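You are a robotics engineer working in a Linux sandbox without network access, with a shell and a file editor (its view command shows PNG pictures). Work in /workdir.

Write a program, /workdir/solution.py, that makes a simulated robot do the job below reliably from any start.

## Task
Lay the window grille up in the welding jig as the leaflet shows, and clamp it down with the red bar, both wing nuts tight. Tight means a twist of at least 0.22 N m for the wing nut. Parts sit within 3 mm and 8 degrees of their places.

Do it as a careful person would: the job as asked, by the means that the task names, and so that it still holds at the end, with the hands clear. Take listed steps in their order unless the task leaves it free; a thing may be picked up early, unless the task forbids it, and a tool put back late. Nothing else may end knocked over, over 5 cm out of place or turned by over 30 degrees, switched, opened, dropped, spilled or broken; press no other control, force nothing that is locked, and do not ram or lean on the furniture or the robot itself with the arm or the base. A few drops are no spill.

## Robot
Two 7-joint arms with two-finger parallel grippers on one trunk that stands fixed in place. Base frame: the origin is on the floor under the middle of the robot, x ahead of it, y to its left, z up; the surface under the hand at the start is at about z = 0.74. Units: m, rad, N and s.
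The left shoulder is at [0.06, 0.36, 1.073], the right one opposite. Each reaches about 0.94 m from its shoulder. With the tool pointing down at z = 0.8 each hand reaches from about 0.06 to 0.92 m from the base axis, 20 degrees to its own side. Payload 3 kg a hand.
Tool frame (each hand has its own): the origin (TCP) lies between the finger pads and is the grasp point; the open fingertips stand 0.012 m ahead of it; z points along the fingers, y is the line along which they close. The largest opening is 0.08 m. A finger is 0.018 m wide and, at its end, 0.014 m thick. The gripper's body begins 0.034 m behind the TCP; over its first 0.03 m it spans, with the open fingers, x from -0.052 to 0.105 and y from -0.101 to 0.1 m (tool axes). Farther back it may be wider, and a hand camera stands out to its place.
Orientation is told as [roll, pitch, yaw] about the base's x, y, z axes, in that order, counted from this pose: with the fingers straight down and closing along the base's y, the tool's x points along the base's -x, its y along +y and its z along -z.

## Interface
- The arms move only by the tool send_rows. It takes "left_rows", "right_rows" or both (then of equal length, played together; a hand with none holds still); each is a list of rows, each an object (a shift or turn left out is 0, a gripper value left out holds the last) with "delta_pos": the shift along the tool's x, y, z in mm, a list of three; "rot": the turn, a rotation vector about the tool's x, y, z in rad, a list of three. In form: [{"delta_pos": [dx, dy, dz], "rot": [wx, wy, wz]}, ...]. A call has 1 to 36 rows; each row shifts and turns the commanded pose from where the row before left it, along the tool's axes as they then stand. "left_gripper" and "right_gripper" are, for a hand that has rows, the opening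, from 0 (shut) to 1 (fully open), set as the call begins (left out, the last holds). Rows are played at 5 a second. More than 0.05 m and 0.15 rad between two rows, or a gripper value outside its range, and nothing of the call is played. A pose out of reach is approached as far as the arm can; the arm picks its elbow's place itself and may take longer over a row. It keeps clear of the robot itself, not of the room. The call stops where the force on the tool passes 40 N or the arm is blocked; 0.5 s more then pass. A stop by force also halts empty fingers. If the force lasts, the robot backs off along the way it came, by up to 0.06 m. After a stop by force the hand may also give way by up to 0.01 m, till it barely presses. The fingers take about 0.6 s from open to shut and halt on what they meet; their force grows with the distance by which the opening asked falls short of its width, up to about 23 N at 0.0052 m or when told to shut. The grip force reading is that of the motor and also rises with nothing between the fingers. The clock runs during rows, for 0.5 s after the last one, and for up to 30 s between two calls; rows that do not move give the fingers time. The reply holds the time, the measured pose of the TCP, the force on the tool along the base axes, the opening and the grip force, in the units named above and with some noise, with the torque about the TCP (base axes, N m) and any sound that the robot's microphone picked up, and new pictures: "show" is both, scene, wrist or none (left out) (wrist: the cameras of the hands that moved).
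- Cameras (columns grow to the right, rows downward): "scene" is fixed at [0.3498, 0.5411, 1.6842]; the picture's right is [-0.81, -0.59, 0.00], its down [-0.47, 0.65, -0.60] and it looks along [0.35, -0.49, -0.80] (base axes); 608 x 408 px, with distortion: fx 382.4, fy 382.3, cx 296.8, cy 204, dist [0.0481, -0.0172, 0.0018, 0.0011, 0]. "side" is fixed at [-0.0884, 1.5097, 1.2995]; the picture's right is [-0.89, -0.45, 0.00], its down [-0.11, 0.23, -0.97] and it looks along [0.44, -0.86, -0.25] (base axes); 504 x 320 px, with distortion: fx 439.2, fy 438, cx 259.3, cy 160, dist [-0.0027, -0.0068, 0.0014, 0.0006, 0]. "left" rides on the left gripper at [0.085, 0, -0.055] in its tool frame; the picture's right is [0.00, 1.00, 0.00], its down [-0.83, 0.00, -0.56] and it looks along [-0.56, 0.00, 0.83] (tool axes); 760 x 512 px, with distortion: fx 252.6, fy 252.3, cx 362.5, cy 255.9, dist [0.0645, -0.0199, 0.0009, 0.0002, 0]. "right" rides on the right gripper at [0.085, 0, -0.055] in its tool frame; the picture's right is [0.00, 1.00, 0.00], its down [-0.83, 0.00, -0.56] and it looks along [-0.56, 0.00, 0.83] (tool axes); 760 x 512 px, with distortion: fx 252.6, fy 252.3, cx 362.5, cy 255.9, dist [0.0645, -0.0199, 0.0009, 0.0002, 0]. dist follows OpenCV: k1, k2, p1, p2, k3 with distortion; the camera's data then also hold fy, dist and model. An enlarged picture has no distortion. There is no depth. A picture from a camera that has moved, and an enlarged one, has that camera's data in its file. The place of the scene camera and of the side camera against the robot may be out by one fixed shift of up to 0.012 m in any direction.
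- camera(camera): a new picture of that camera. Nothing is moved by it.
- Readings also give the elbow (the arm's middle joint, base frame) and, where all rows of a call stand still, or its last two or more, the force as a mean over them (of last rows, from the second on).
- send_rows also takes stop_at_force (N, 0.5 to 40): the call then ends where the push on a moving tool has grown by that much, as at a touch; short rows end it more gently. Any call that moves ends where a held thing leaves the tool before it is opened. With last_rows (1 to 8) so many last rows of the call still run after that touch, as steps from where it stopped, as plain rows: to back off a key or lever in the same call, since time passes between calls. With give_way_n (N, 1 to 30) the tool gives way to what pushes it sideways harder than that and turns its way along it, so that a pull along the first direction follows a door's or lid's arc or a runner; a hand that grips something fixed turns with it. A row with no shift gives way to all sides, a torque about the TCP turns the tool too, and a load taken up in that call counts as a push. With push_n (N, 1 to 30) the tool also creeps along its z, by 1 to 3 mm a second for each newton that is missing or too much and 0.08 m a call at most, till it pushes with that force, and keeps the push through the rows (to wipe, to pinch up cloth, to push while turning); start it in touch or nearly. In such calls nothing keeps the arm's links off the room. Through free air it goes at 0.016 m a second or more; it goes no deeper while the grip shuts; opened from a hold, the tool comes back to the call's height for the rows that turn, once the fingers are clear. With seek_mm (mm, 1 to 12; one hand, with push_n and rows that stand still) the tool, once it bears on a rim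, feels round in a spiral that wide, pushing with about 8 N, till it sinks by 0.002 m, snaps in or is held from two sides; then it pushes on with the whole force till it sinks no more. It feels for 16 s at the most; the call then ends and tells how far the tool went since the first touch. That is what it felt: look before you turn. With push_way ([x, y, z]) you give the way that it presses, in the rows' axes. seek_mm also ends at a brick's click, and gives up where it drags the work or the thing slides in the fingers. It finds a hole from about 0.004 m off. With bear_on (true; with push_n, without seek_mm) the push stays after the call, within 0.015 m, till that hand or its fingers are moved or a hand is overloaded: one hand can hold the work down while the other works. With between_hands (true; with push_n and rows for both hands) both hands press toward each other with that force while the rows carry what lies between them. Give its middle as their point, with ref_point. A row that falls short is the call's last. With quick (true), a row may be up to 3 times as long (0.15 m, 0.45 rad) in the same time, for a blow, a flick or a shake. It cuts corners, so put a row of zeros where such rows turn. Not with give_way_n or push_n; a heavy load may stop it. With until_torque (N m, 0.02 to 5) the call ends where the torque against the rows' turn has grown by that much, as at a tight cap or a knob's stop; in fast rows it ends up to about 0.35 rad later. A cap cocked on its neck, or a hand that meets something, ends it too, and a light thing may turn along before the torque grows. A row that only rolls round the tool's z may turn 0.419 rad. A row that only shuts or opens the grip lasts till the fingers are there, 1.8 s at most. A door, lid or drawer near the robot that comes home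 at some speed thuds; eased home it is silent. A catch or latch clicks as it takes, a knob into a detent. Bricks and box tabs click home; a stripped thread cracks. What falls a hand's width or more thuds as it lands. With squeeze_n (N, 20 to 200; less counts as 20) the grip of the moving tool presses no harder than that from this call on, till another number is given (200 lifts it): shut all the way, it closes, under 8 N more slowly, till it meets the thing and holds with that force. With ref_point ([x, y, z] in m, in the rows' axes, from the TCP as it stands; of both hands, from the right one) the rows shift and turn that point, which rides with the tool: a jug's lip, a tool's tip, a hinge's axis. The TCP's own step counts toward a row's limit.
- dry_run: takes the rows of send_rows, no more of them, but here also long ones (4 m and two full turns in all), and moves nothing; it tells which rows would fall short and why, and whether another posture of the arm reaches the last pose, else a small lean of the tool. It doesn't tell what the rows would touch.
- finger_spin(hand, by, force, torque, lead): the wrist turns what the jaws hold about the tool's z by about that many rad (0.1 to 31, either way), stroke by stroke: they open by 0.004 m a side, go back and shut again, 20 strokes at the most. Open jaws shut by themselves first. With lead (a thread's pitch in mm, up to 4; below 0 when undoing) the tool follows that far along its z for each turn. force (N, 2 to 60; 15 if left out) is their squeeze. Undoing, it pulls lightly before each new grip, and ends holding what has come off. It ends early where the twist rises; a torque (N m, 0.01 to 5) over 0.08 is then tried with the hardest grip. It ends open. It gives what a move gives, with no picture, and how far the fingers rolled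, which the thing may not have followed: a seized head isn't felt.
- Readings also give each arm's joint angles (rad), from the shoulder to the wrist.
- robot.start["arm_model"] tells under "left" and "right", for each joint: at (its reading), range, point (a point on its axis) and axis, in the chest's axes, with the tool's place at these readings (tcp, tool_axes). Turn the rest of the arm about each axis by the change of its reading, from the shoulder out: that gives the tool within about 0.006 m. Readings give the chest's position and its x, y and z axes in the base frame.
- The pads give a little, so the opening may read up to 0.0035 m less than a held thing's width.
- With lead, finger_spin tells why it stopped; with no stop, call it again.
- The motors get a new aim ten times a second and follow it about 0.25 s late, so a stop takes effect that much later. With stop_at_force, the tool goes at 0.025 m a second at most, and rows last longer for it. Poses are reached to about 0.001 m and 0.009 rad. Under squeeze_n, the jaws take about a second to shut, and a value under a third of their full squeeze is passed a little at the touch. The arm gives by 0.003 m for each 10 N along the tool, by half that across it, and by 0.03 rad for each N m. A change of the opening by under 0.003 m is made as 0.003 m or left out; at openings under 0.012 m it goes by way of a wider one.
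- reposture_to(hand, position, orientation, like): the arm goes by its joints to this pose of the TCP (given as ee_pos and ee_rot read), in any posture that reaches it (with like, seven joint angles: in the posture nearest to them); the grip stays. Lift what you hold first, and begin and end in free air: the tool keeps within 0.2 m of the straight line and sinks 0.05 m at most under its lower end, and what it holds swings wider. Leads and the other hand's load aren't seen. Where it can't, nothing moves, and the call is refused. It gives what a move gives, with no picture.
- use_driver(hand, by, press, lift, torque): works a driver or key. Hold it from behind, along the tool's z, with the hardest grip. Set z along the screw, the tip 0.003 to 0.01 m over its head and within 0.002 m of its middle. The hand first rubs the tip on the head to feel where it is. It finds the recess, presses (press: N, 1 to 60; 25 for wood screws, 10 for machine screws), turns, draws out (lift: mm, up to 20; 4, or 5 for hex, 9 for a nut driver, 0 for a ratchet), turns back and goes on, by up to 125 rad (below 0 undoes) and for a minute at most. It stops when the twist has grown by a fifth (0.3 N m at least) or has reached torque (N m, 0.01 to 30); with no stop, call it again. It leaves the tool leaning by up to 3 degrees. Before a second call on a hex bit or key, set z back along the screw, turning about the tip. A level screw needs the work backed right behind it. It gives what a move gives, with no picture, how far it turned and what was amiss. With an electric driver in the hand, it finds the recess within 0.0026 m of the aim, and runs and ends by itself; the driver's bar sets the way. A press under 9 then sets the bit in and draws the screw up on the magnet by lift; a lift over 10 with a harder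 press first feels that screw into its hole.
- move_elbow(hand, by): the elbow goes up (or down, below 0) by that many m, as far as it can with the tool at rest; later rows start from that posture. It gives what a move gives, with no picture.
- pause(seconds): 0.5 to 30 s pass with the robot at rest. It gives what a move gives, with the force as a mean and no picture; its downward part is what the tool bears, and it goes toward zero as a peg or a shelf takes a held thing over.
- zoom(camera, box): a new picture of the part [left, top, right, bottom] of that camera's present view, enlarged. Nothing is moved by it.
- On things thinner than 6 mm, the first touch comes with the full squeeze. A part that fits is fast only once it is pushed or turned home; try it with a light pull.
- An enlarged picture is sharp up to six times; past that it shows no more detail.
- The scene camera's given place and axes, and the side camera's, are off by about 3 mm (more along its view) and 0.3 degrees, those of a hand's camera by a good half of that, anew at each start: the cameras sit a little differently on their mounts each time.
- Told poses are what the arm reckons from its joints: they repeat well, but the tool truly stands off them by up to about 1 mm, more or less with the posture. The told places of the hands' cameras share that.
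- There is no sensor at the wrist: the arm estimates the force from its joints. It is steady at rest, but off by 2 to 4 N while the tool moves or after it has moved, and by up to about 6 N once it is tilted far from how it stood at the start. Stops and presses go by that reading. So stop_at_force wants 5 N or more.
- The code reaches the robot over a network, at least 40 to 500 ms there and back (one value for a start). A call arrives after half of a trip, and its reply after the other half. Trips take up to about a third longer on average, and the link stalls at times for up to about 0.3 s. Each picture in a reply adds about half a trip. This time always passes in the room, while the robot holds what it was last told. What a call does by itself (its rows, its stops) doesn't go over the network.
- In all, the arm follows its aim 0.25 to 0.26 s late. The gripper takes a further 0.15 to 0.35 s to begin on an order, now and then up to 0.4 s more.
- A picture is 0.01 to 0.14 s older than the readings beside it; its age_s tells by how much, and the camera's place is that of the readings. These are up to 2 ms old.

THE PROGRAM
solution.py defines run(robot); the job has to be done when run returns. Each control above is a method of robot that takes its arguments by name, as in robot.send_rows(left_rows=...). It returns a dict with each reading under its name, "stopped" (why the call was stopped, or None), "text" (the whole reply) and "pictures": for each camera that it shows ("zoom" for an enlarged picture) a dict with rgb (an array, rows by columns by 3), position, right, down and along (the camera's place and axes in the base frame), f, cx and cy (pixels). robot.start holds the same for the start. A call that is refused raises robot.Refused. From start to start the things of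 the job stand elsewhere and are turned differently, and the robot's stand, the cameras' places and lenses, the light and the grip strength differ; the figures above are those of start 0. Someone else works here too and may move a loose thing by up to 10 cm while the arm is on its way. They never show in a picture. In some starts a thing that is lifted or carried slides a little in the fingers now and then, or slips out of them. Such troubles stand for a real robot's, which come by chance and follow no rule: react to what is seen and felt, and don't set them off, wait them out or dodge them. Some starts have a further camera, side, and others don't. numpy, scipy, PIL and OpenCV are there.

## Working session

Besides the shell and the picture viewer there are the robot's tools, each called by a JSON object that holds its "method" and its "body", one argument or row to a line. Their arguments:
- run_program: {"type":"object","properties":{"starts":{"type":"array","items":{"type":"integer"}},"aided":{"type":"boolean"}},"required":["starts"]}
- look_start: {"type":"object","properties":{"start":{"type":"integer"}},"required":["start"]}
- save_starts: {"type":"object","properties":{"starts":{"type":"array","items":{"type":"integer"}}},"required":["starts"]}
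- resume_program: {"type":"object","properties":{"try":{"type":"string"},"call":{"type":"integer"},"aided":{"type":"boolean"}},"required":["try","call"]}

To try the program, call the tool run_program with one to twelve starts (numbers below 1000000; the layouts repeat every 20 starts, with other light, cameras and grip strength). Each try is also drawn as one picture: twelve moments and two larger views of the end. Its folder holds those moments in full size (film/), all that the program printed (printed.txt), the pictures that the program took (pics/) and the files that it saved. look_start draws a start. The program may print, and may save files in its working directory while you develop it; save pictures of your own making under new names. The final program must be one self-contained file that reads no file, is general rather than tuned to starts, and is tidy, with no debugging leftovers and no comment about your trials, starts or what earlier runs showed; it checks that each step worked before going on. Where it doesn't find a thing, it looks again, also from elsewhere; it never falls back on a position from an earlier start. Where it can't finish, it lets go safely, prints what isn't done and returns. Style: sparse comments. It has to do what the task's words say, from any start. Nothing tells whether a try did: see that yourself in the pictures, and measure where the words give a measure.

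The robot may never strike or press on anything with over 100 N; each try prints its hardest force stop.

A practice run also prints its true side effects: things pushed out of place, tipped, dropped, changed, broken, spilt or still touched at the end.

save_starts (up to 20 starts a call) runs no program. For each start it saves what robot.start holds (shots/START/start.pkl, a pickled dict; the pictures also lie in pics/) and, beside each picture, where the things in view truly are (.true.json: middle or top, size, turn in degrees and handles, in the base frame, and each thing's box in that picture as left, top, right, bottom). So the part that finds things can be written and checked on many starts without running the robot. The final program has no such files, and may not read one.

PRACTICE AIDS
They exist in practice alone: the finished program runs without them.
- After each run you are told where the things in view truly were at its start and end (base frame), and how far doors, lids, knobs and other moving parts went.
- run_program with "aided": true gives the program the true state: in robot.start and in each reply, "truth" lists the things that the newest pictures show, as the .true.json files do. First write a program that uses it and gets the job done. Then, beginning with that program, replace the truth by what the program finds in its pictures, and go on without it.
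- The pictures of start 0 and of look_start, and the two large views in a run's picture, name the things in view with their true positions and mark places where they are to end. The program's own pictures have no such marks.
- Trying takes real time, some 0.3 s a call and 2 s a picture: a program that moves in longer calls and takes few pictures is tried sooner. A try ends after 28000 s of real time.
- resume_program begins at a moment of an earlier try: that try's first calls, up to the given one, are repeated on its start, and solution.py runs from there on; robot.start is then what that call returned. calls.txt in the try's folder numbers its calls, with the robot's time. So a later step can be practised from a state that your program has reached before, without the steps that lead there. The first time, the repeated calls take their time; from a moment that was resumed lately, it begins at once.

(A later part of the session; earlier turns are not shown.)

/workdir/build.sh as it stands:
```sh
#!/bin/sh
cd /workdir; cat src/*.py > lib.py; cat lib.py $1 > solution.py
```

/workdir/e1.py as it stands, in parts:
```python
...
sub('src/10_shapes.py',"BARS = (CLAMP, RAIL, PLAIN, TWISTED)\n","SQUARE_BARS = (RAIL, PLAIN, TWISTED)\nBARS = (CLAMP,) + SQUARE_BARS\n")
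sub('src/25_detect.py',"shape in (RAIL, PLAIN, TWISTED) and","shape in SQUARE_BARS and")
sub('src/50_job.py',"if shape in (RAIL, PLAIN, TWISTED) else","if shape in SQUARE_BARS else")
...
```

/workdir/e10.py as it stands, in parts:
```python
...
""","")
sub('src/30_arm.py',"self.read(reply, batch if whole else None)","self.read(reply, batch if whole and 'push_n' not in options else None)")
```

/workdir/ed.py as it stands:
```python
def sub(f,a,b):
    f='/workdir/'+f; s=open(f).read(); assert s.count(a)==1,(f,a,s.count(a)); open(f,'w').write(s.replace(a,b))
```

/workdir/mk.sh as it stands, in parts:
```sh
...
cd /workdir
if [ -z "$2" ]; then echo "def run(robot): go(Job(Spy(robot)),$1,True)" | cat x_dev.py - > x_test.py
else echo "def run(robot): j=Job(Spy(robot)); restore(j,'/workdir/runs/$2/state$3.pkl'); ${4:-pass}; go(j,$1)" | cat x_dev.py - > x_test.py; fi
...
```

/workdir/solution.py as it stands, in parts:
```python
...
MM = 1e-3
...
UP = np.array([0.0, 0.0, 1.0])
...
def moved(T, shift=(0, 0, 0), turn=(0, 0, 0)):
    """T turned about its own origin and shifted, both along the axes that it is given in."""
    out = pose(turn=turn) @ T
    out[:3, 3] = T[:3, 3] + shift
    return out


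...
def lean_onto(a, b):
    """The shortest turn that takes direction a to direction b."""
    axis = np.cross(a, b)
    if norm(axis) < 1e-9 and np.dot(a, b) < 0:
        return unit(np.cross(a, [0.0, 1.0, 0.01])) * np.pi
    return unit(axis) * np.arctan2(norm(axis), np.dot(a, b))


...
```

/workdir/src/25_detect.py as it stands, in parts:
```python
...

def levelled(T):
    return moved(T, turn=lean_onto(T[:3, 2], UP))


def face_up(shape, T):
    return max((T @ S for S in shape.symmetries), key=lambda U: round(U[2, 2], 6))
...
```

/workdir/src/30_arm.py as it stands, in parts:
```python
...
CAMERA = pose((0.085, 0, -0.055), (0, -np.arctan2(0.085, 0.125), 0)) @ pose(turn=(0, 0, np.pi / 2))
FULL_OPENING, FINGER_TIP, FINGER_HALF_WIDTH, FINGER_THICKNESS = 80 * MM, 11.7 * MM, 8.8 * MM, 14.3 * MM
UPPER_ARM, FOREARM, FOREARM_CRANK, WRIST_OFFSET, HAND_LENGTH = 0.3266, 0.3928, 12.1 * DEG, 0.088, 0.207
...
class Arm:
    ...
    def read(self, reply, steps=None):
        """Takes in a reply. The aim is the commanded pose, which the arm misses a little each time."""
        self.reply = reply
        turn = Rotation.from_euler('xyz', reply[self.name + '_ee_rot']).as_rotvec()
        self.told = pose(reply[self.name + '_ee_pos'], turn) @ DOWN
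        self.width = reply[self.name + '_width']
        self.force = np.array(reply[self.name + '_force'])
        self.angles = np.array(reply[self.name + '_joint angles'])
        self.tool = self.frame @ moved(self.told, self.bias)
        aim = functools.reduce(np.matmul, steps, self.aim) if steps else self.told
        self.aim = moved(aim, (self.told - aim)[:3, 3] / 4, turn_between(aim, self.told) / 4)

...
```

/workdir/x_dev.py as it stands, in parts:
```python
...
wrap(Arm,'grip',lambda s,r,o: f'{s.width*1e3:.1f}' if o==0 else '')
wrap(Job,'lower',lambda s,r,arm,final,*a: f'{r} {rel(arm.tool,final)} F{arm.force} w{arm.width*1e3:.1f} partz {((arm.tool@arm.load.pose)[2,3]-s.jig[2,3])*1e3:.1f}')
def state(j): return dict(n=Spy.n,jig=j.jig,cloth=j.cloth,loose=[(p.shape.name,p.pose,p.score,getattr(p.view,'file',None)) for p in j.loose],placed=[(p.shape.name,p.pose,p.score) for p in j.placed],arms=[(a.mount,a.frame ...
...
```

```bash
cd /workdir && cat src/50_job.py | sed -n 1,360p
```

```text
# ---------------------------------------------------------------- the job

NUT_OPENING, WING_PLAY, TWIST, LEAST_TWIST = 54 * MM, 30 * DEG, 0.75, 0.28
ELBOW_RADIUS, HEADROOM, SEAT_TOLERANCE = 0.115, 9 * MM, 2.3 * MM


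class Mishap(Exception):
    """A step went wrong; the part is looked for again near this spot."""

    def __init__(self, what, spot=None):
        super().__init__(what)
        self.spot = spot


class Unfinished(Exception):
    pass


class Job:
    SURVEY = [(0, 0.33, 0.42), (-0.17, -0.31, 0.33), (0.08, -0.33, 0.33)]
    SEARCH = [(x, y, 0.3) for y in (0, -0.23, -0.45, 0.27, 0.54) for x in (0.03, -0.22)]

    def __init__(self, robot):
        self.robot = robot
        self.arms = [Arm(robot, 'left'), Arm(robot, 'right')]
        self.jig = None
        self.loose, self.placed, self.cloth = [], [], np.zeros((0, 3))
        self.failures, self.mistaken, self.misfits, self.headroom = [], [], [], HEADROOM

    # -- moving about

    def room(self, without=()):
        obstacles = [apply(p.pose, p.shape.skin) for p in self.loose + self.placed if p not in without]
        return Room(self.jig, self.cloth, obstacles, self.failures)

    def other(self, arm):
        return self.arms[arm is self.arms[0]]

    def nearer(self, spot):
        return self.arms[int(spot[1] < 0)]

    def park(self, arm):
        rest = tool_at((0.48, self.jig[1, 3] + 0.44 * arm.side, self.jig[2, 3] + 0.2))
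        if norm(arm.tool[:3, 3] - rest[:3, 3]) > 0.03:
            self.travel(arm, rest, alone=False)

    def travel(self, arm, goal, opening=None, alone=True):
        """Moves over everything on the table, as low as that allows."""
        if alone:
            self.park(self.other(arm))
        room, routes = self.room(), []
        points = np.vstack([finger_skin(arm.width)[::4], finger_skin(opening or arm.width)[::4], HAND_SKIN]
                           + ([apply(arm.load.pose, arm.load.shape.skin[::11])] if arm.load else []))
        for retreat in (0, 0.07, 0.15):
            ends = [arm.tool] + [moved(T, retreat * self.inward(T)) for T in (arm.tool, goal)] + [goal]
            level = [raised(T, self.jig[2, 3] - T[2, 3]) for T in ends]
            swept = [apply(T, points) for T in arm.path(level[1:], 0.06, level[0])]
            depths = np.array([max(room.depth(q, wide=True), room.cloth_depth(q)) for q in swept])
            height = self.jig[2, 3] + self.headroom + depths[depths < 1].max(initial=0)
            ends = [raised(T, max(height - T[2, 3], 0)) for T in ends]
            strained = np.isinf(strain(arm, np.array(arm.path(ends[1:], 0.06, ends[0]))))
            routes.append((height + 0.2 * retreat + 0.02 * (depths > 1).sum() + 0.005 * strained.sum(), ends))
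        route = min(routes, key=lambda r: r[0])[1] + [goal]
        self.mind_elbow(arm, route)
        self.move(arm, *route, speed=0.12 if arm.load else 0.22, opening=opening)

    def inward(self, T):
        """The way from the leaflet and the walls into the open."""
        x, y, _ = apply(inv(self.jig), T[:3, 3])
        return self.jig[:3, :3] @ [-float(x > -0.05), 0.7 * float(y < SIDE_WALL + 0.2), 0]

    def mind_elbow(self, arm, route):
        """Changes posture first if on this route the elbow would near the wall or the joints would wind up."""
        lifted = raised(route[0], 0.04)
        path = arm.path(route, 0.2, lifted)

        def cost(start):
            angles, joints = arm.linkage.follow(start, path)
            spare = apply(inv(self.jig), joints[:, 3])[:, 1].min() - SIDE_WALL - ELBOW_RADIUS
            beyond = np.abs(angles - np.clip(angles, *arm.linkage.limits.T)).max()
            return (max(-spare, 0) / (5 * MM) + 10 * beyond + np.abs(angles[:, 2]).max() ** 2
                    + 0.3 * np.abs(start - arm.angles).max())

        best = min(arm.postures(lifted), key=cost)
        if cost(best) < cost(arm.angles) - 0.5:
            self.move(arm, lifted, speed=0.12)
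            arm.reposture(best)
            route[0] = lifted

    def stand_at(self, arm, T):
        """Brings the open hand to a pose for looking, or as near to it as there is room."""
        room = self.room()
        poses = [moved(T, self.inward(T) * back) for back in np.arange(0, 0.25, 0.01)]
        self.travel(arm, next((U for U in poses if room.rise(U, FULL_OPENING) < 0), poses[-1]), FULL_OPENING)

    def move(self, arm, *goals, **options):
        """Moves through free air; anything that ends the move early is a mishap."""
        done = arm.go(*goals, **options)
        self.check_load(arm)
        if not done and norm(arm.tool[:3, 3] - goals[-1][:3, 3]) > 4 * MM:
            self.headroom = min(self.headroom + 0.02, 0.07) if arm.reply['stopped'] else HEADROOM
            raise Mishap(f'the {arm.name} arm was stopped on its way', arm.tool[:3, 3])

    @staticmethod
    def check_load(arm):
        if arm.load and (arm.width < 0.4 * MM or 'left the tool' in (arm.reply['stopped'] or '')):
            shape, arm.load = arm.load.shape, None
            raise Mishap(f'the {shape.name} slipped out of the fingers', arm.tool[:3, 3])

    # -- looking

    def find_jig(self):
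        height = 0.756
        plate = plate_in([View(p) for p in self.robot.start['pictures'].values()], height, 4 * MM)
        guesses = ([plate[0]] if plate else []) + [np.array([0.65, y, height]) for y in (0, -0.25, 0.25)]
        for arm in self.arms[::-1]:
            for guess, yaw in itertools.product(guesses, (0.5, 0.2)):
                self.jig = flat(*guess) if arm is self.arms[1] else self.jig
                self.travel(arm, arm.vantage(guess, 0.3, -arm.side * yaw), FULL_OPENING)
                calibrated = arm.calibrate()
                view = arm.look(guess + lattice((-0.17, 0.17), (-0.18, 0.18), [0]))
                plate = plate_in([view], height, MM)
                seen = plate and fit_jig(view, *plate)
                if seen and seen.score > 0.7 and (calibrated or yaw < 0.5):
                    break
            else:
                raise Unfinished('the jig was not found')
            if arm is self.arms[1]:
                self.jig, guesses = seen.pose, [seen.pose[:3, 3]]
            arm.correct(view, seen.pose @ inv(self.jig))
            arm.border = self.jig[1, 3] - 0.2 * arm.side

    def observe(self, spot, distance, yaw=0.0):
        """Looks down on a spot and updates the list of loose parts."""
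        spot = np.r_[spot[:2], self.jig[2, 3]]
        arm = self.nearer(spot)
        self.stand_at(arm, arm.vantage(spot, distance, yaw + arm.bearing(spot)))
        view = arm.look(spot + lattice((-0.55, 0.55), (-0.6, 0.6), [0]) * distance)
        found = find_parts(view, self.jig, self.loose, self.placed, [s for s in SHAPES if self.wanted(s)])
        found = [p for p in found if self.credible(p)]
        for old in self.loose:
            own = apply(old.pose, old.shape.sparse)
            rivals = [p for p in found if (p.distance(own) < 3 * MM).mean() > 0.2]
            aside = view.shows(view.project(own)).mean() < 0.95 or norm(old.at - spot) > 0.6 * distance
            if aside and all(p.merit < old.merit for p in rivals):
                found = [p for p in found if p not in rivals] + [old]
        self.loose = [p for shape in SHAPES for p in sorted((p for p in found if p.shape is shape),
                                                            key=lambda p: -p.merit)[:self.wanted(shape)]]
        cloth = cloth_in(view, self.jig)
        self.cloth = max(self.cloth, cloth, key=len)
        return view

    def credible(self, part):
        """Marks a sighting down for each close look that found no such part there."""
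        part.score -= 0.1 * sum(p.shape is part.shape and norm(p.at - part.at) < 10 * MM for p in self.mistaken)
        return part.score > 0.6

    def wanted(self, shape):
        return len(dict(LEAFLET)[shape]) - sum(p.shape is shape for p in self.placed)

    def missing(self, shape):
        return self.wanted(shape) - sum(p.shape is shape for p in self.loose)

    def look_for(self, shape, spot, distance, yaw):
        """Looks at a spot, and from a second side if a missing part may lie on other parts there."""
        view, arm = self.observe(spot, distance, yaw), self.nearer(spot)
        others = self.loose + self.placed
        guesses = fallen_guesses(shape, view, self.jig, others) if self.missing(shape) else []
        if guesses:
            spot = np.r_[spot[:2], self.jig[2, 3]]
            self.stand_at(arm, arm.vantage(spot, distance, yaw + arm.bearing(spot) + arm.side * 60 * DEG, 30))
            views = [view, arm.look([T[:3, 3] for T in guesses], shape.radius + 0.03)]
            found = filter(self.credible, (fit_fallen(shape, T, views, self.jig, others) for T in guesses))
            self.loose += sorted(found, key=lambda p: -p.score)[:1]

    def search(self, shape):
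        for yaw in (0, 0.6):
            for x, y, distance in self.SURVEY + self.SEARCH:
                self.look_for(shape, apply(self.jig, (x, y, 0)), distance, yaw)
                if not self.missing(shape):
                    return
            self.mistaken = []
        raise Unfinished(f'a {shape.name} was not found')

    def register(self, arm, view, *parts):
        """Corrects the arm's idea of where it is by what the view shows of the jig."""
        high = [p for p in self.placed if p.shape in (CLAMP, NUT)]
        hidden = view.hidden | view.cover([(p.shape.prisms, p.pose) for p in (*parts, *high)], 4)
        covered = hidden | view.cover([(p.shape.prisms, p.pose) for p in self.placed] + [(POSTS, self.jig)], 4)
        shown = view.shows(view.project(apply(self.jig, DRAWING.points)), covered)
        points, tangents = [DRAWING.points[shown]], [DRAWING.tangents[shown]]
        for part in self.placed:
            shape, T = part.shape, inv(self.jig) @ part.pose
            top = (shape.points[:, 2] > 5 * MM) & view.shows(view.project(apply(part.pose, shape.points)), hidden)
            points.append(apply(T, shape.points[top]))
            tangents.append(shape.tangents[top] @ T[:3, :3].T)
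        marks = Marks(np.vstack(points), np.vstack(tangents), np.arange(sum(map(len, points))) < shown.sum())
        seen = fit(marks, self.jig, [view], (3, 3, 3, 0.03, 0.03, 0.3),
                   prior=moved(self.jig, turn=turn_between(np.eye(4), arm.frame)))
        if seen.score > 0.6 and seen.count > 40:
            arm.correct(view, seen.pose @ inv(self.jig))
        view.screens = list(self.placed)
        view.discount_glare()
        return seen

    def sight_load(self, arm):
        """Measures where the held part is against the jig."""
        load, shape = arm.load, arm.load.shape
        near = apply(load.pose, shape.points)
        view = arm.look(apply(arm.tool, near[np.abs(near[:, 0]) < 0.1]), 0.035)
        self.register(arm, view, Part(shape, arm.tool @ load.pose))
        steps = nudges((8 * MM, 17), (0, 1), (5 * MM, 11), (0, 1), (10 * MM / shape.radius, 15), (0, 1))
        seen = track(shape, arm.tool @ steps @ load.pose, view, (2, 2, 2, 2, 2, 2))
        if shape in BARS:
            level = track(shape, (arm.tool @ load.pose)[None], view, (2, 2, 0.05, 0.05, 0.05, 2))
            seen = level if level.score > seen.score - 0.15 else seen
        found = with_end_found(shape, seen.pose, view) if shape in SQUARE_BARS else seen.pose
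        if seen.score < 0.6 or found is None:
            raise Mishap(f'the {shape.name} does not lie in the fingers as it should')
        load.pose = inv(arm.tool) @ found

    # -- handling parts

    def pick(self, plan):
        arm, part, shape, askew = plan.arm, plan.part, plan.part.shape, pose(turn=(plan.askew, 0, 0))

        def before(height):
            T = part.pose @ askew @ plan.hold
            return moved(T, unit(UP - T[:3, 1] * T[2, 1]) * height)

        self.travel(arm, before(35 * MM), plan.opening)
        view = arm.look(apply(part.pose, shape.points), 15 * MM)
        if self.in_jig(part):
            self.register(arm, view, part)
        seen = find_again(part, view)
        if seen.score < (0.65 if self.failures else 0.77):
            self.failures.append(before(0))
            self.mistaken.append(part)
            self.loose.remove(part)
            raise Mishap(f'the {shape.name} is not where it was', part.at)
        planned, part.pose = part.pose, seen.pose
        rise = max(self.room([part]).rise(before(0), plan.opening), 0)
        if norm(turn_between(planned, part.pose)) > 8 * DEG or rise > 2 * MM:
            raise Mishap(f'the {shape.name} needs another grip')
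        plan.hold = inv(part.pose @ askew) @ before(rise)
        self.failures.append(before(0))
        for aside in at_height([(0, 0), *circle(MM, n=3)], 0):
            self.move(arm, moved(before(17 * MM), aside), speed=0.05)
            arm.go(moved(before(0), aside), speed=0.025, stop_at_force=10)
            if arm.tool[2, 3] - before(0)[2, 3] < 2.5 * MM:
                break
        else:
            arm.go(before(25 * MM), speed=0.05)
            raise Mishap(f'the fingers met something beside the {shape.name}', part.at)
        arm.grip(0)
        self.loose.remove(part)
        arm.load = Part(shape, inv(arm.tool) @ part.pose @ askew)
        arm.load.pose[1, 3] = inv(plan.hold)[1, 3]
        surplus = arm.width / MM - plan.grip.width
        if arm.width < 0.4 * MM or not -7.5 < surplus < (6 if shape in SQUARE_BARS else 2.5):
            self.release(arm, plan.opening)
            raise Mishap(f'the grip on the {shape.name} failed', part.at)
        self.move(arm, before(14 * MM), speed=0.05)
        self.failures.pop()
        if surplus > 2.5:
            raise Mishap(f'the {shape.name} is held by its edges')

    def release(self, arm, opening):
        """Opens the fingers, but not so far that they wedge inside the part, and lifts them."""
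        arm.load, held = None, arm.width
        arm.grip(opening)
        if arm.width < opening - 1.5 * MM:
            arm.grip((held + arm.width) / 2)
        arm.go(raised(arm.tool, 0.012), raised(arm.tool, 0.04), speed=0.05)

    def put_down(self, arm, goal):
        final, opening = goal @ inv(arm.load.pose), arm.width + (4.5 if arm.load.shape is SCROLL else 10) * MM
        final = raised(final, max(self.room().rise(final, opening), 0.5 * MM))
        self.travel(arm, raised(final, 15 * MM))
        arm.go(final, speed=0.025, stop_at_force=10)
        self.loose.append(Part(arm.load.shape, goal))
        self.release(arm, opening)

    def unload(self, arm):
        """Lays the held part on the table and returns where."""
        shape, spot = arm.load.shape, self.free_spot([arm.load])
        puts, goals = put_down_poses(shape, inv(arm.load.pose)[None], spot, self.jig)
        self.put_down(arm, goals[0, (strain(arm, puts) + awkwardness(shape, goals)).argmin()])
        return spot

    def shove(self, plan):
        """Slides a part that cannot be gripped where it lies into the open."""
        _, arm, part, start, end, from_above = plan
        shift = (end - start)[:3, 3]
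        self.observe(part.at, 0.22 + part.shape.radius)
        if all(norm(p.at - part.at) > 5 * MM for p in self.loose if p.shape is part.shape):
            raise Mishap(f'the {part.shape.name} is not where it was')
        self.failures.append(start)
        self.travel(arm, raised(start, 0.025), 0)
        if from_above:
            arm.touch_down(start)
            arm.go(moved(arm.tool, shift), speed=0.025, push_n=12, push_way=(-start[2, :3]).tolist())
        elif arm.go(start, speed=0.025, stop_at_force=10):
            arm.go(end, moved(end, -unit(shift) * 5 * MM), speed=0.025, stop_at_force=15)
        self.move(arm, raised(arm.tool, 0.04), speed=0.05)
        self.observe(part.at + arm.tool[:3, 3] - start[:3, 3], 0.22 + part.shape.radius)

    def lower(self, arm, final, shallow):
        """Lowers the held part, circling for the way in. In a shallow grip it can catch on an edge unfelt."""
        for radius in (0, 1.3 * MM, 0.7 * MM, 2.1 * MM):
            if radius:
                pressed = raised(final, max(arm.tool[2, 3] - final[2, 3] - 0.7 * MM, 0.5 * MM))
                arm.go(*[moved(pressed, (*p, 0)) for p in circle(radius, n=12)], pressed, speed=0.01,
                       stop_at_force=25)
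            arm.go(final, speed=0.01, stop_at_force=9)
            self.check_load(arm)
            if arm.tool[2, 3] - final[2, 3] < (3.2 if arm.load.shape is NUT else 2) * MM and (radius or not shallow):
                return True
        return False

    def heel_in(self, arm, goal):
        """Puts one end of a bar down between the rails, presses it against its rail and lowers the other end."""
        heel = np.sign(apply(inv(goal) @ arm.tool, CAMERA[:3, 3])[0]) * goal[:3, 0]
        stages = [(-2.5, 20, 3), (-2.5, 11, 3), (1.3, 11, 3), (1.3, 6.5, 0), (0, 6.5, 0)]
        arm.go(*[moved(goal, (heel * along + UP * up) * MM, np.cross(UP, heel) * tilt * DEG) @ inv(arm.load.pose)
                 for along, up, tilt in stages], speed=0.01, stop_at_force=25)

    def lay(self, plan):
        """Brings the held part over its place, lines it up by sight and lowers it."""
        arm, shape = plan.arm, plan.part.shape
        rim = STUD_HEIGHT * MM if shape in (CLAMP, NUT) else 12 * MM
        hover = raised(plan.goal, self.jig[2, 3] + rim + 5 * MM - apply(plan.goal, shape.corners)[:, 2].min())
        shown = moved(hover, (-18 * MM * (shape is CLAMP), 0, 3 * MM))
        self.travel(arm, raised(shown, 4 * MM) @ inv(arm.load.pose))
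        for _ in range(4):
            self.sight_load(arm)
            if max(gap(shape, arm.tool @ arm.load.pose, shown)) < 2.5 * MM:
                break
            self.move(arm, shown @ inv(arm.load.pose), speed=0.03)
        held = inv(arm.load.pose)
        off_rail = self.outward(plan.goal) * {RING: -1.8 * MM, SPEAR: 1.8 * MM}.get(shape, 0)
        rise = max(self.room().rise(plan.goal @ held, release_opening(plan.grip)), 0)
        final = raised(plan.goal @ held, rise)
        self.move(arm, moved(hover, off_rail) @ held, speed=0.03)
        if shape is RING:
            return self.lower(arm, moved(final, off_rail), True) and arm.go(final, speed=0.01, stop_at_force=12)
        if shape in (PLAIN, TWISTED):
            self.heel_in(arm, plan.goal)
        if shape is SPEAR:
            over_pins = raised(plan.goal @ held, 9 * MM)
            arm.go(moved(over_pins, off_rail), over_pins, speed=0.01, stop_at_force=15)
        return self.lower(arm, final, rise > 2 * MM and shape not in BARS)

    def outward(self, place):
        return self.jig[:3, 0] * np.sign(place[0, 3] - self.jig[0, 3])

    def inspect(self, arm, shape, place):
        """Looks aslant at a place, in doubt from two sides. Returns the part there and how far off it is."""
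```

```bash
cd /workdir && cat src/50_job.py | sed -n 360,700p
```

```text
        """Looks aslant at a place, in doubt from two sides. Returns the part there and how far off it is."""
        views = []
        for yaw in (-45, 25):
            self.stand_at(arm, arm.vantage(place[:3, 3], 0.24, arm.side * yaw * DEG, 34))
            views.append(arm.look(apply(place, shape.points), 0.025))
            self.register(arm, views[-1], Part(shape, place), Part(shape, raised(place, 6 * MM)))
            seen, offset = fit_seated(shape, place, views)
            if offset < SEAT_TOLERANCE and seen.score > 0.7:
                break
        if seen.score < 0.55:
            raise Mishap(f'the {shape.name} is not seen in its place', place[:3, 3])
        return Part(shape, seen.pose, seen.score, views[0]), offset

    def nudge(self, arm, part, place):
        """Pushes a seated ring or scroll out against its rail, to leave room for the part that comes next to it."""
        out = self.outward(place)
        touch = apply(place, [0, -4 * MM * (part.shape is SCROLL), 3 * MM + FINGER_TIP])
        end = tool_at(touch - out * (part.shape.high[0] + FINGER_HALF_WIDTH - 0.7 * MM), yaw_of(self.jig))
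        start = moved(end, -out * 8 * MM)
        self.travel(arm, raised(start, 15 * MM), 0)
        arm.go(start, end, start, speed=0.01, stop_at_force=12)
        self.move(arm, raised(start, 0.03), speed=0.05)

    def settle(self, part):
        """Rubs on the higher end of a bar that hangs just above its place."""
        end = max(apply(part.pose, part.shape.high * [[0.7, 0, 1], [-0.7, 0, 1]]), key=lambda p: p[2])
        arm = self.nearer(end - self.jig[:3, 3])
        touch = tool_at(end + UP * FINGER_TIP, -arm.side * 45 * DEG)
        self.travel(arm, raised(touch, 8 * MM), 0)
        arm.touch_down(touch)
        arm.go(*[moved(arm.tool, (*p, 0)) for p in circle(1.5 * MM, n=12)], speed=0.01, push_n=10)
        self.move(arm, raised(touch, 0.03), speed=0.05)

    def confirm(self, arm, shape, place):
        """Counts the part as placed if it is seen to sit in its place."""
        part, offset = self.inspect(arm, shape, place)
        if shape is CLAMP and np.isinf(offset) and gap(shape, part.pose, place)[1] < 12 * MM:
            self.settle(part)
            part, offset = self.inspect(arm, shape, place)
        inward = (place[:3, 3] - part.at) @ self.outward(place)
        beside = apply(self.jig, apply(inv(self.jig), place[:3, 3]) * [-1 if shape is SCROLL else 0, 1, 1])
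        if (shape in (RING, SCROLL) and np.isfinite(offset) and inward > (0.8 if shape is RING else 1.3) * MM
                and all(norm(p.at - beside) > 0.01 for p in self.placed)):
            self.nudge(max(self.arms, key=lambda a: a.slack(tool_at(beside))), part, place)
            part, offset = self.inspect(arm, shape, place)
        if offset > SEAT_TOLERANCE:
            self.loose.append(part)
            self.misfits.append(part)
            raise Mishap(f'the {shape.name} does not sit in its place')
        self.placed.append(replace(part, view=None))

    def review(self):
        """Looks the whole grille over; a part that has come out of its place counts as loose again."""
        arm = self.nearer(self.jig[:3, 3])
        self.stand_at(arm, arm.vantage(self.jig[:3, 3], 0.3, -arm.side * 45 * DEG, 30))
        view = arm.look(apply(self.jig, DRAWING.points), 0.02)
        self.register(arm, view)
        for part in list(self.placed):
            shape, top = part.shape, part.shape.points[:, 2] > 5 * MM
            seen = fit(Marks(shape.points[top], shape.tangents[top]), part.pose, [view], (1, 1, 0.05, 0.02, 0.02, 2),
                       (1.2, 0.8))
            if seen.score < 0.65 or gap(shape, seen.pose, part.pose)[0] > 2 * MM:
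                self.placed.remove(part)
                place = min(self.open_places(), key=lambda step: norm(step[1][:3, 3] - part.at))[1]
                try:
                    self.confirm(arm, shape, place)
                except Mishap:
                    self.look_for(shape, part.at, 0.22 + shape.radius, 0)

    def sight_nut(self, arm, place):
        """The nut on the stud under the hand, or None."""
        view = arm.look([place[:3, 3]], 0.06)
        self.register(arm, view, *(Part(NUT, place @ S) for S in turns(12)))
        steps = nudges((MM, 3), (MM, 3), (5 * MM, 11), (0, 1), (0, 1), (90 * DEG, 46))
        seen = track(NUT, raised(place, 3 * MM) @ steps, view, (0.2, 0.2, 2, 0.1, 0.1, 5))
        return Part(NUT, seen.pose, seen.score) if seen.score > 0.65 else None

    def run_down(self, arm, place):
        """Spins the held nut down to just above the clamp, which would tip under one tight nut alone."""
        arm.load, due = None, 2 * np.pi * FREE_RUN / THREAD_LEAD
        for _ in range(5):
            arm.read(self.robot.finger_spin(hand=arm.name, by=min(due, 18.5), lead=THREAD_LEAD / MM, torque=0.3))
            due -= arm.reply.get('fingers rolled', 0)
            if arm.reply['stopped'] or due < 2 * np.pi:
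                break
        self.release(arm, NUT_OPENING)
        nut = self.sight_nut(arm, place)
        if not nut:
            raise Mishap('the wing nut is not on its stud', place[:3, 3])
        self.placed.append(nut)
        with contextlib.suppress(Mishap):
            self.turn_nut(place, max(due, 0))

    def take_hub(self, place, way):
        """Grips a nut by its hub, where the jaws cannot cam off the wings, to turn it that way (1 tightens)."""
        arm = self.nearer(place[:3, 3] - self.jig[:3, 3])
        nut = norm((arm.tool - place)[:2, 3]) < 5 * MM and self.sight_nut(arm, place)
        for yaw in (0, 0.8, -0.8):
            if not nut:
                self.travel(arm, tool_at(place[:3, 3] + UP * 0.05, arm.middle_yaw(place) + yaw), NUT_OPENING)
                nut = self.sight_nut(arm, place)
        if not nut:
            raise Unfinished('a wing nut is not on its stud')
        point = np.r_[place[:2, 3], max(nut.at[2], place[2, 3]) + 8.5 * MM]
        grips = [tool_at(point, yaw_of(nut.pose) - way * WING_PLAY + k * np.pi) for k in (0, 1)]
        start = max((T for T in grips if abs(arm.roll(T)) < 145 * DEG), key=lambda T: way * arm.roll(T))
        self.move(arm, raised(start, 0.03))
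        arm.go(start, speed=0.025, stop_at_force=10)
        arm.grip(0)
        return arm, nut

    def turn_nut(self, place, angle):
        """Turns a nut that far, or until it resists tightening; returns whether it resisted."""
        way, due, step = np.sign(angle), abs(angle), 5 * DEG
        screw = pose((0, 0, THREAD_LEAD * way * step / (2 * np.pi)), (0, 0, way * step))
        while due > step / 2:
            arm, nut = self.take_hub(place, way)
            rows = min(round(min(way * arm.roll(arm.tool) + 140 * DEG, due) / step), 34)
            arm.play([screw] * rows + [STILL] * 2, until_torque=TWIST if way > 0 else 3 * TWIST)
            resisted = 'torque' in (arm.reply['stopped'] or '')
            self.release(arm, NUT_OPENING)
            due -= rows * step
            if resisted and nut.at[2] < place[2, 3] + 3 * MM:
                return True
        return False

    def holds(self, place):
        """Measures the twist that turns the nut back by a hair, and tightens it again."""
        arm, _ = self.take_hub(place, -1)
        torques = []
        for rows in (4, 1, 1):
            arm.play([pose(turn=(0, 0, -3 * DEG))] * rows)
            torques.append(arm.reply[arm.name + '_torque'][2])
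        arm.grip(NUT_OPENING)
        twist = self.robot.pause(seconds=0.5)[arm.name + '_torque'][2] - np.mean(torques)
        self.release(arm, NUT_OPENING)
        print(f'the {arm.name} wing nut holds {twist:.2f} N m')
        return self.turn_nut(place, 2 * np.pi) and twist > LEAST_TWIST

    def tighten(self):
        """A nut that came down on a tipped clamp jams without holding; then both are eased and it goes first."""
        second, first = (place for shape, place in self.places() if shape is NUT)
        for tries in range(4):
            if tries:
                self.turn_nut(second, -np.pi / 2)
                self.turn_nut(first, -2 * np.pi * tries)
            for place in (first, second):
                self.turn_nut(place, 16 * np.pi)
            if not self.holds(second):
                first, second = second, first
            elif self.holds(first):
                return
        raise Unfinished('a wing nut did not get tight')

    def free_spot(self, parts):
        """A spot for one of these parts on the bare table before the board, where both hands reach."""
        spots = apply(self.jig, lattice([BOARD[0, 0] - 0.075, BOARD[0, 0] - 0.11], np.arange(-0.2, 0.21, 0.02), [0]))
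        others = np.vstack([self.cloth, [self.jig[:3, 3]]] + [apply(p.pose, p.shape.sparse) for p in self.loose
                                                              if [p] != parts])
        clear = norm(spots[:, None, :2] - others[:, :2]).min(1) - parts[0].shape.radius
        return spots[(np.minimum(clear, 0.07) - 0.1 * np.abs(spots[:, 1]) + 0.1 * spots[:, 0]).argmax()]

    def direct(self, parts, place, allowance, gone=()):
        """The best plan straight to the place, unless it costs that much more than one with an ideal grip."""
        planner = functools.partial(plan_direct, place=place)
        room = self.room(without=self.loose)
        ideals = [planner(arm, Part(parts[0].shape, place), room, np.inf, ideal=True) for arm in self.arms]
        if not any(ideals):
            raise Unfinished(f'the place of a {parts[0].shape.name} cannot be reached')
        return best_plan(planner, self.arms, parts, lambda taken: self.room([*taken, *gone]),
                         min(plan.cost for plan in ideals if plan) + allowance)

    def detour(self, parts, place=None):
        """The best plan that moves one of these parts to where it is easier to take to the place."""
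        shape, spot, onward = parts[0].shape, self.free_spot(parts), [0]

        def best(candidates, costs, room_for):
            return best_plan(functools.partial(plan_fetch, spot=spot, onward=costs), self.arms, candidates, room_for)

        if place is not None and shape in (SCROLL, SPEAR):
            lying = [set_down(shape, pose(spot) @ S, self.jig) for S in turns(12)]
            plans = [self.direct([Part(shape, T)], place, 3, parts) for T in lying]
            onward = [plan.cost if plan else 12 for plan in plans]
        elif shape is NUT and tilt_of(parts[0].pose) > 60 * DEG:
            lying = [set_down(shape, pose(spot) @ S @ pose(-parts[0].at) @ parts[0].pose, self.jig) for S in turns(12)]
            plans = [best([Part(shape, T)], onward, lambda _: self.room(parts)) for T in lying]
            onward = [0.3 * plan.cost if plan else 6 for plan in plans]
        return best(parts, (onward + np.roll(onward, 1) + np.roll(onward, -1)) / 3, self.room)

    def fetch(self, parts, place=None):
        plan = self.detour(parts, place)
        if not plan or self.room().dent(plan.part.pose @ plan.hold) > SLIGHT_DENT:
            shoves = [s for part in parts for arm in self.arms for s in plan_shoves(arm, part, self.room([part]))]
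            if shoves:
                self.shove(min(shoves, key=lambda shove: shove.cost))
                return
        if not plan:
            return self.make_room(parts[0])
        self.pick(plan)
        self.put_down(plan.arm, plan.goal)
        self.observe(plan.goal[:3, 3], 0.2 + plan.part.shape.radius)

    def make_room(self, part):
        """Takes out the ornament beside which a fallen part cannot be gripped."""
        near = [p for p in self.placed if p.shape in (SCROLL, RING, DIAMOND) and norm(p.at - part.at) < 0.05]
        if not near or part.score < 0.75:
            self.mistaken.append(part)
            raise Mishap(f'the {part.shape.name} cannot be gripped', part.at)
        self.loose.append(min(near, key=lambda p: norm(p.at - part.at)))
        self.placed.remove(self.loose[-1])
        self.fetch(self.loose[-1:])

    def in_jig(self, part):
        return outside(PLATE, apply(inv(self.jig) @ part.pose, part.shape.sparse)).min() < -5 * MM

    def on_top(self, part):
        q = apply(inv(self.jig) @ part.pose, part.shape.sparse)
        return self.in_jig(part) or q[:, 2].mean() > BOARD_TOP + 11 * MM

    def attempt(self, shape, place, patient):
        """Brings a part one step nearer to this place; returns whether another place comes next."""
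        if self.missing(shape):
            self.search(shape)
        blocked = len(self.misfits) > 1 and shape is not CLAMP
        strays = [p for p in self.loose if self.in_jig(p) and (blocked if p.shape is shape else p.score > 0.75)]
        if strays:
            self.fetch([max(strays, key=lambda p: p.at[2])])
            return False
        if blocked:
            self.misfits, count = [], len(self.placed)
            self.review()
            return len(self.placed) < count
        parts = [p for p in self.loose if p.shape is shape]
        parts = [p for p in parts if self.on_top(p)] or parts
        for part in parts:
            there = norm(part.at - place[:3, 3]) < 1.5 * MM and tilt_of(part.pose) < DEG
            if there and shape is not NUT and part not in self.misfits:
                self.loose.remove(part)
                self.confirm(self.nearer(part.at), shape, place)
                return True
        plan = self.direct(parts, place, 1.2 if patient else 6)
        if not plan:
            self.fetch(parts, place)
            return False
        self.pick(plan)
        entered = self.lay(plan)
        if shape in (CLAMP, NUT) and not entered:
            raise Mishap(f'the {shape.name} did not go over the stud')
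        if shape is NUT:
            self.run_down(plan.arm, place)
            return True
        self.release(plan.arm, release_opening(plan.grip))
        self.confirm(plan.arm, shape, place)
        return True

    def fill(self, shape, place):
        spot, regrips = None, 0
        self.failures, self.mistaken, self.misfits, self.headroom = [], [], [], HEADROOM
        for tries in range(24):
            try:
                for arm in self.arms:
                    spot = self.unload(arm) if arm.load else spot
                if spot is not None:
                    self.look_for(shape, spot, 0.22 + shape.radius, (0, 0, 0.6, -0.6)[tries % 4])
                    spot = None
                if tries % 8 == 7:
                    self.survey()
                if self.attempt(shape, place, regrips < 2):
                    return
                regrips += 1
            except Mishap as mishap:
                print(f'{mishap}; trying again')
                spot = mishap.spot
        raise Unfinished(f'a {shape.name} would not go into its place')

    def places(self):
        return [(shape, self.jig @ flat(x * MM, y * MM, z * MM, yaw * DEG))
                for shape, places in LEAFLET for x, y, z, yaw in places]

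    def open_places(self):
        return [(shape, place) for shape, place in self.places()
                if not any(p.shape is shape and norm(p.at - place[:3, 3]) < 0.015 for p in self.placed)]

    def survey(self):
        for x, y, distance in self.SURVEY:
            self.observe(apply(self.jig, (x, y, 0)), distance)

    @staticmethod
    def persist(step, *arguments):
        for _ in range(3):
            try:
                return step(*arguments)
            except Mishap as mishap:
                print(f'{mishap}; trying again')
        return step(*arguments)

    def assemble(self):
        reviews = 0
        for _ in range(2 * len(self.places())):
            if not self.open_places():
                return self.persist(self.tighten)
            if self.open_places()[0][0] is CLAMP and reviews < 4:
                self.persist(self.review)
                reviews += 1
            self.fill(*self.open_places()[0])
        raise Unfinished('parts keep coming out of their places')

    def left_to_do(self):
        missing = [f'{self.wanted(shape)} x {shape.name}' for shape, _ in LEAFLET if self.wanted(shape)]
        return ', '.join(missing + ['tightening the wing nuts'])

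    def clear_hands(self):
        for arm in sorted(self.arms, key=lambda arm: not arm.load):
            if arm.load:
                self.unload(arm)
            if self.jig is not None:
                self.park(arm)


def run(robot):
    job = Job(robot)
    try:
        job.persist(job.find_jig)
        job.persist(job.survey)
        job.assemble()
        print('The grille is laid up and clamped, and both wing nuts are tight.')
    except (Unfinished, Mishap, robot.Refused) as trouble:
        print(f'Not finished: {trouble}. Not done: {job.left_to_do()}.')
    try:
        job.persist(job.clear_hands)
    except (Mishap, robot.Refused) as trouble:
        print(f'The hands are not clear: {trouble}.')
```

```bash
cd /workdir && python - <<'E'
from ed import sub
sub('src/25_detect.py','''def levelled(T):
    return moved(T, turn=lean_onto(T[:3, 2], UP))


''','')
sub('src/30_arm.py',"FULL_OPENING, FINGER_TIP, FINGER_HALF_WIDTH, FINGER_THICKNESS = 80 * MM, 11.7 * MM, 8.8 * MM, 14.3 * MM","FULL_OPENING, FINGER_TIP, FINGER_HALF_WIDTH = 80 * MM, 11.7 * MM, 8.8 * MM")
sub('src/30_arm.py',"        self.force = np.array(reply[self.name + '_force'])\n","")
sub('x_dev.py',"F{arm.force}","F{arm.reply[arm.name+\"_force\"]}")
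E
sh build.sh; python -c "import solution"; python -m pyflakes solution.py 2>&1 | head; head -30 solution.py; rm -rf bak/src046; cp -r src bak/src046
```

```text
python3.13: No module named pyflakes
"""Lays the window grille up in the welding jig and clamps it down.

Poses are 4x4 matrices in the base frame. The jig's frame sits on its plate in the middle of the
grille, x toward the spear tips. Shapes are drawn in millimetres; everything else is in metres.
"""
import collections
import contextlib
import functools
import itertools
from dataclasses import dataclass, replace

import cv2
import numpy as np
from scipy.interpolate import CubicSpline
from scipy.spatial import ConvexHull
from scipy.spatial.transform import Rotation

MM = 1e-3
DEG = np.pi / 180
UP = np.array([0.0, 0.0, 1.0])


# ---------------------------------------------------------------- poses

def pose(shift=(0, 0, 0), turn=(0, 0, 0)):
    T = np.eye(4)
    T[:3, :3] = cv2.Rodrigues(np.asarray(turn, float))[0]
    T[:3, 3] = shift
    return T
```

```bash
cd /workdir && ls runs | tail -3 && tail -15 solution.py && python -c "import solution" && awk 'length>120' solution.py | wc -l
```

```text
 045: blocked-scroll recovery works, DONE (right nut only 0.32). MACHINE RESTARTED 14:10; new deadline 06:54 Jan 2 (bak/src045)
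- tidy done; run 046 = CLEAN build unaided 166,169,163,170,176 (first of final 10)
044_start152
044_start158
045_start149


def run(robot):
    job = Job(robot)
    try:
        job.persist(job.find_jig)
        job.persist(job.survey)
        job.assemble()
        print('The grille is laid up and clamped, and both wing nuts are tight.')
    except (Unfinished, Mishap, robot.Refused) as trouble:
        print(f'Not finished: {trouble}. Not done: {job.left_to_do()}.')
    try:
        job.persist(job.clear_hands)
    except (Mishap, robot.Refused) as trouble:
        print(f'The hands are not clear: {trouble}.')
0
```

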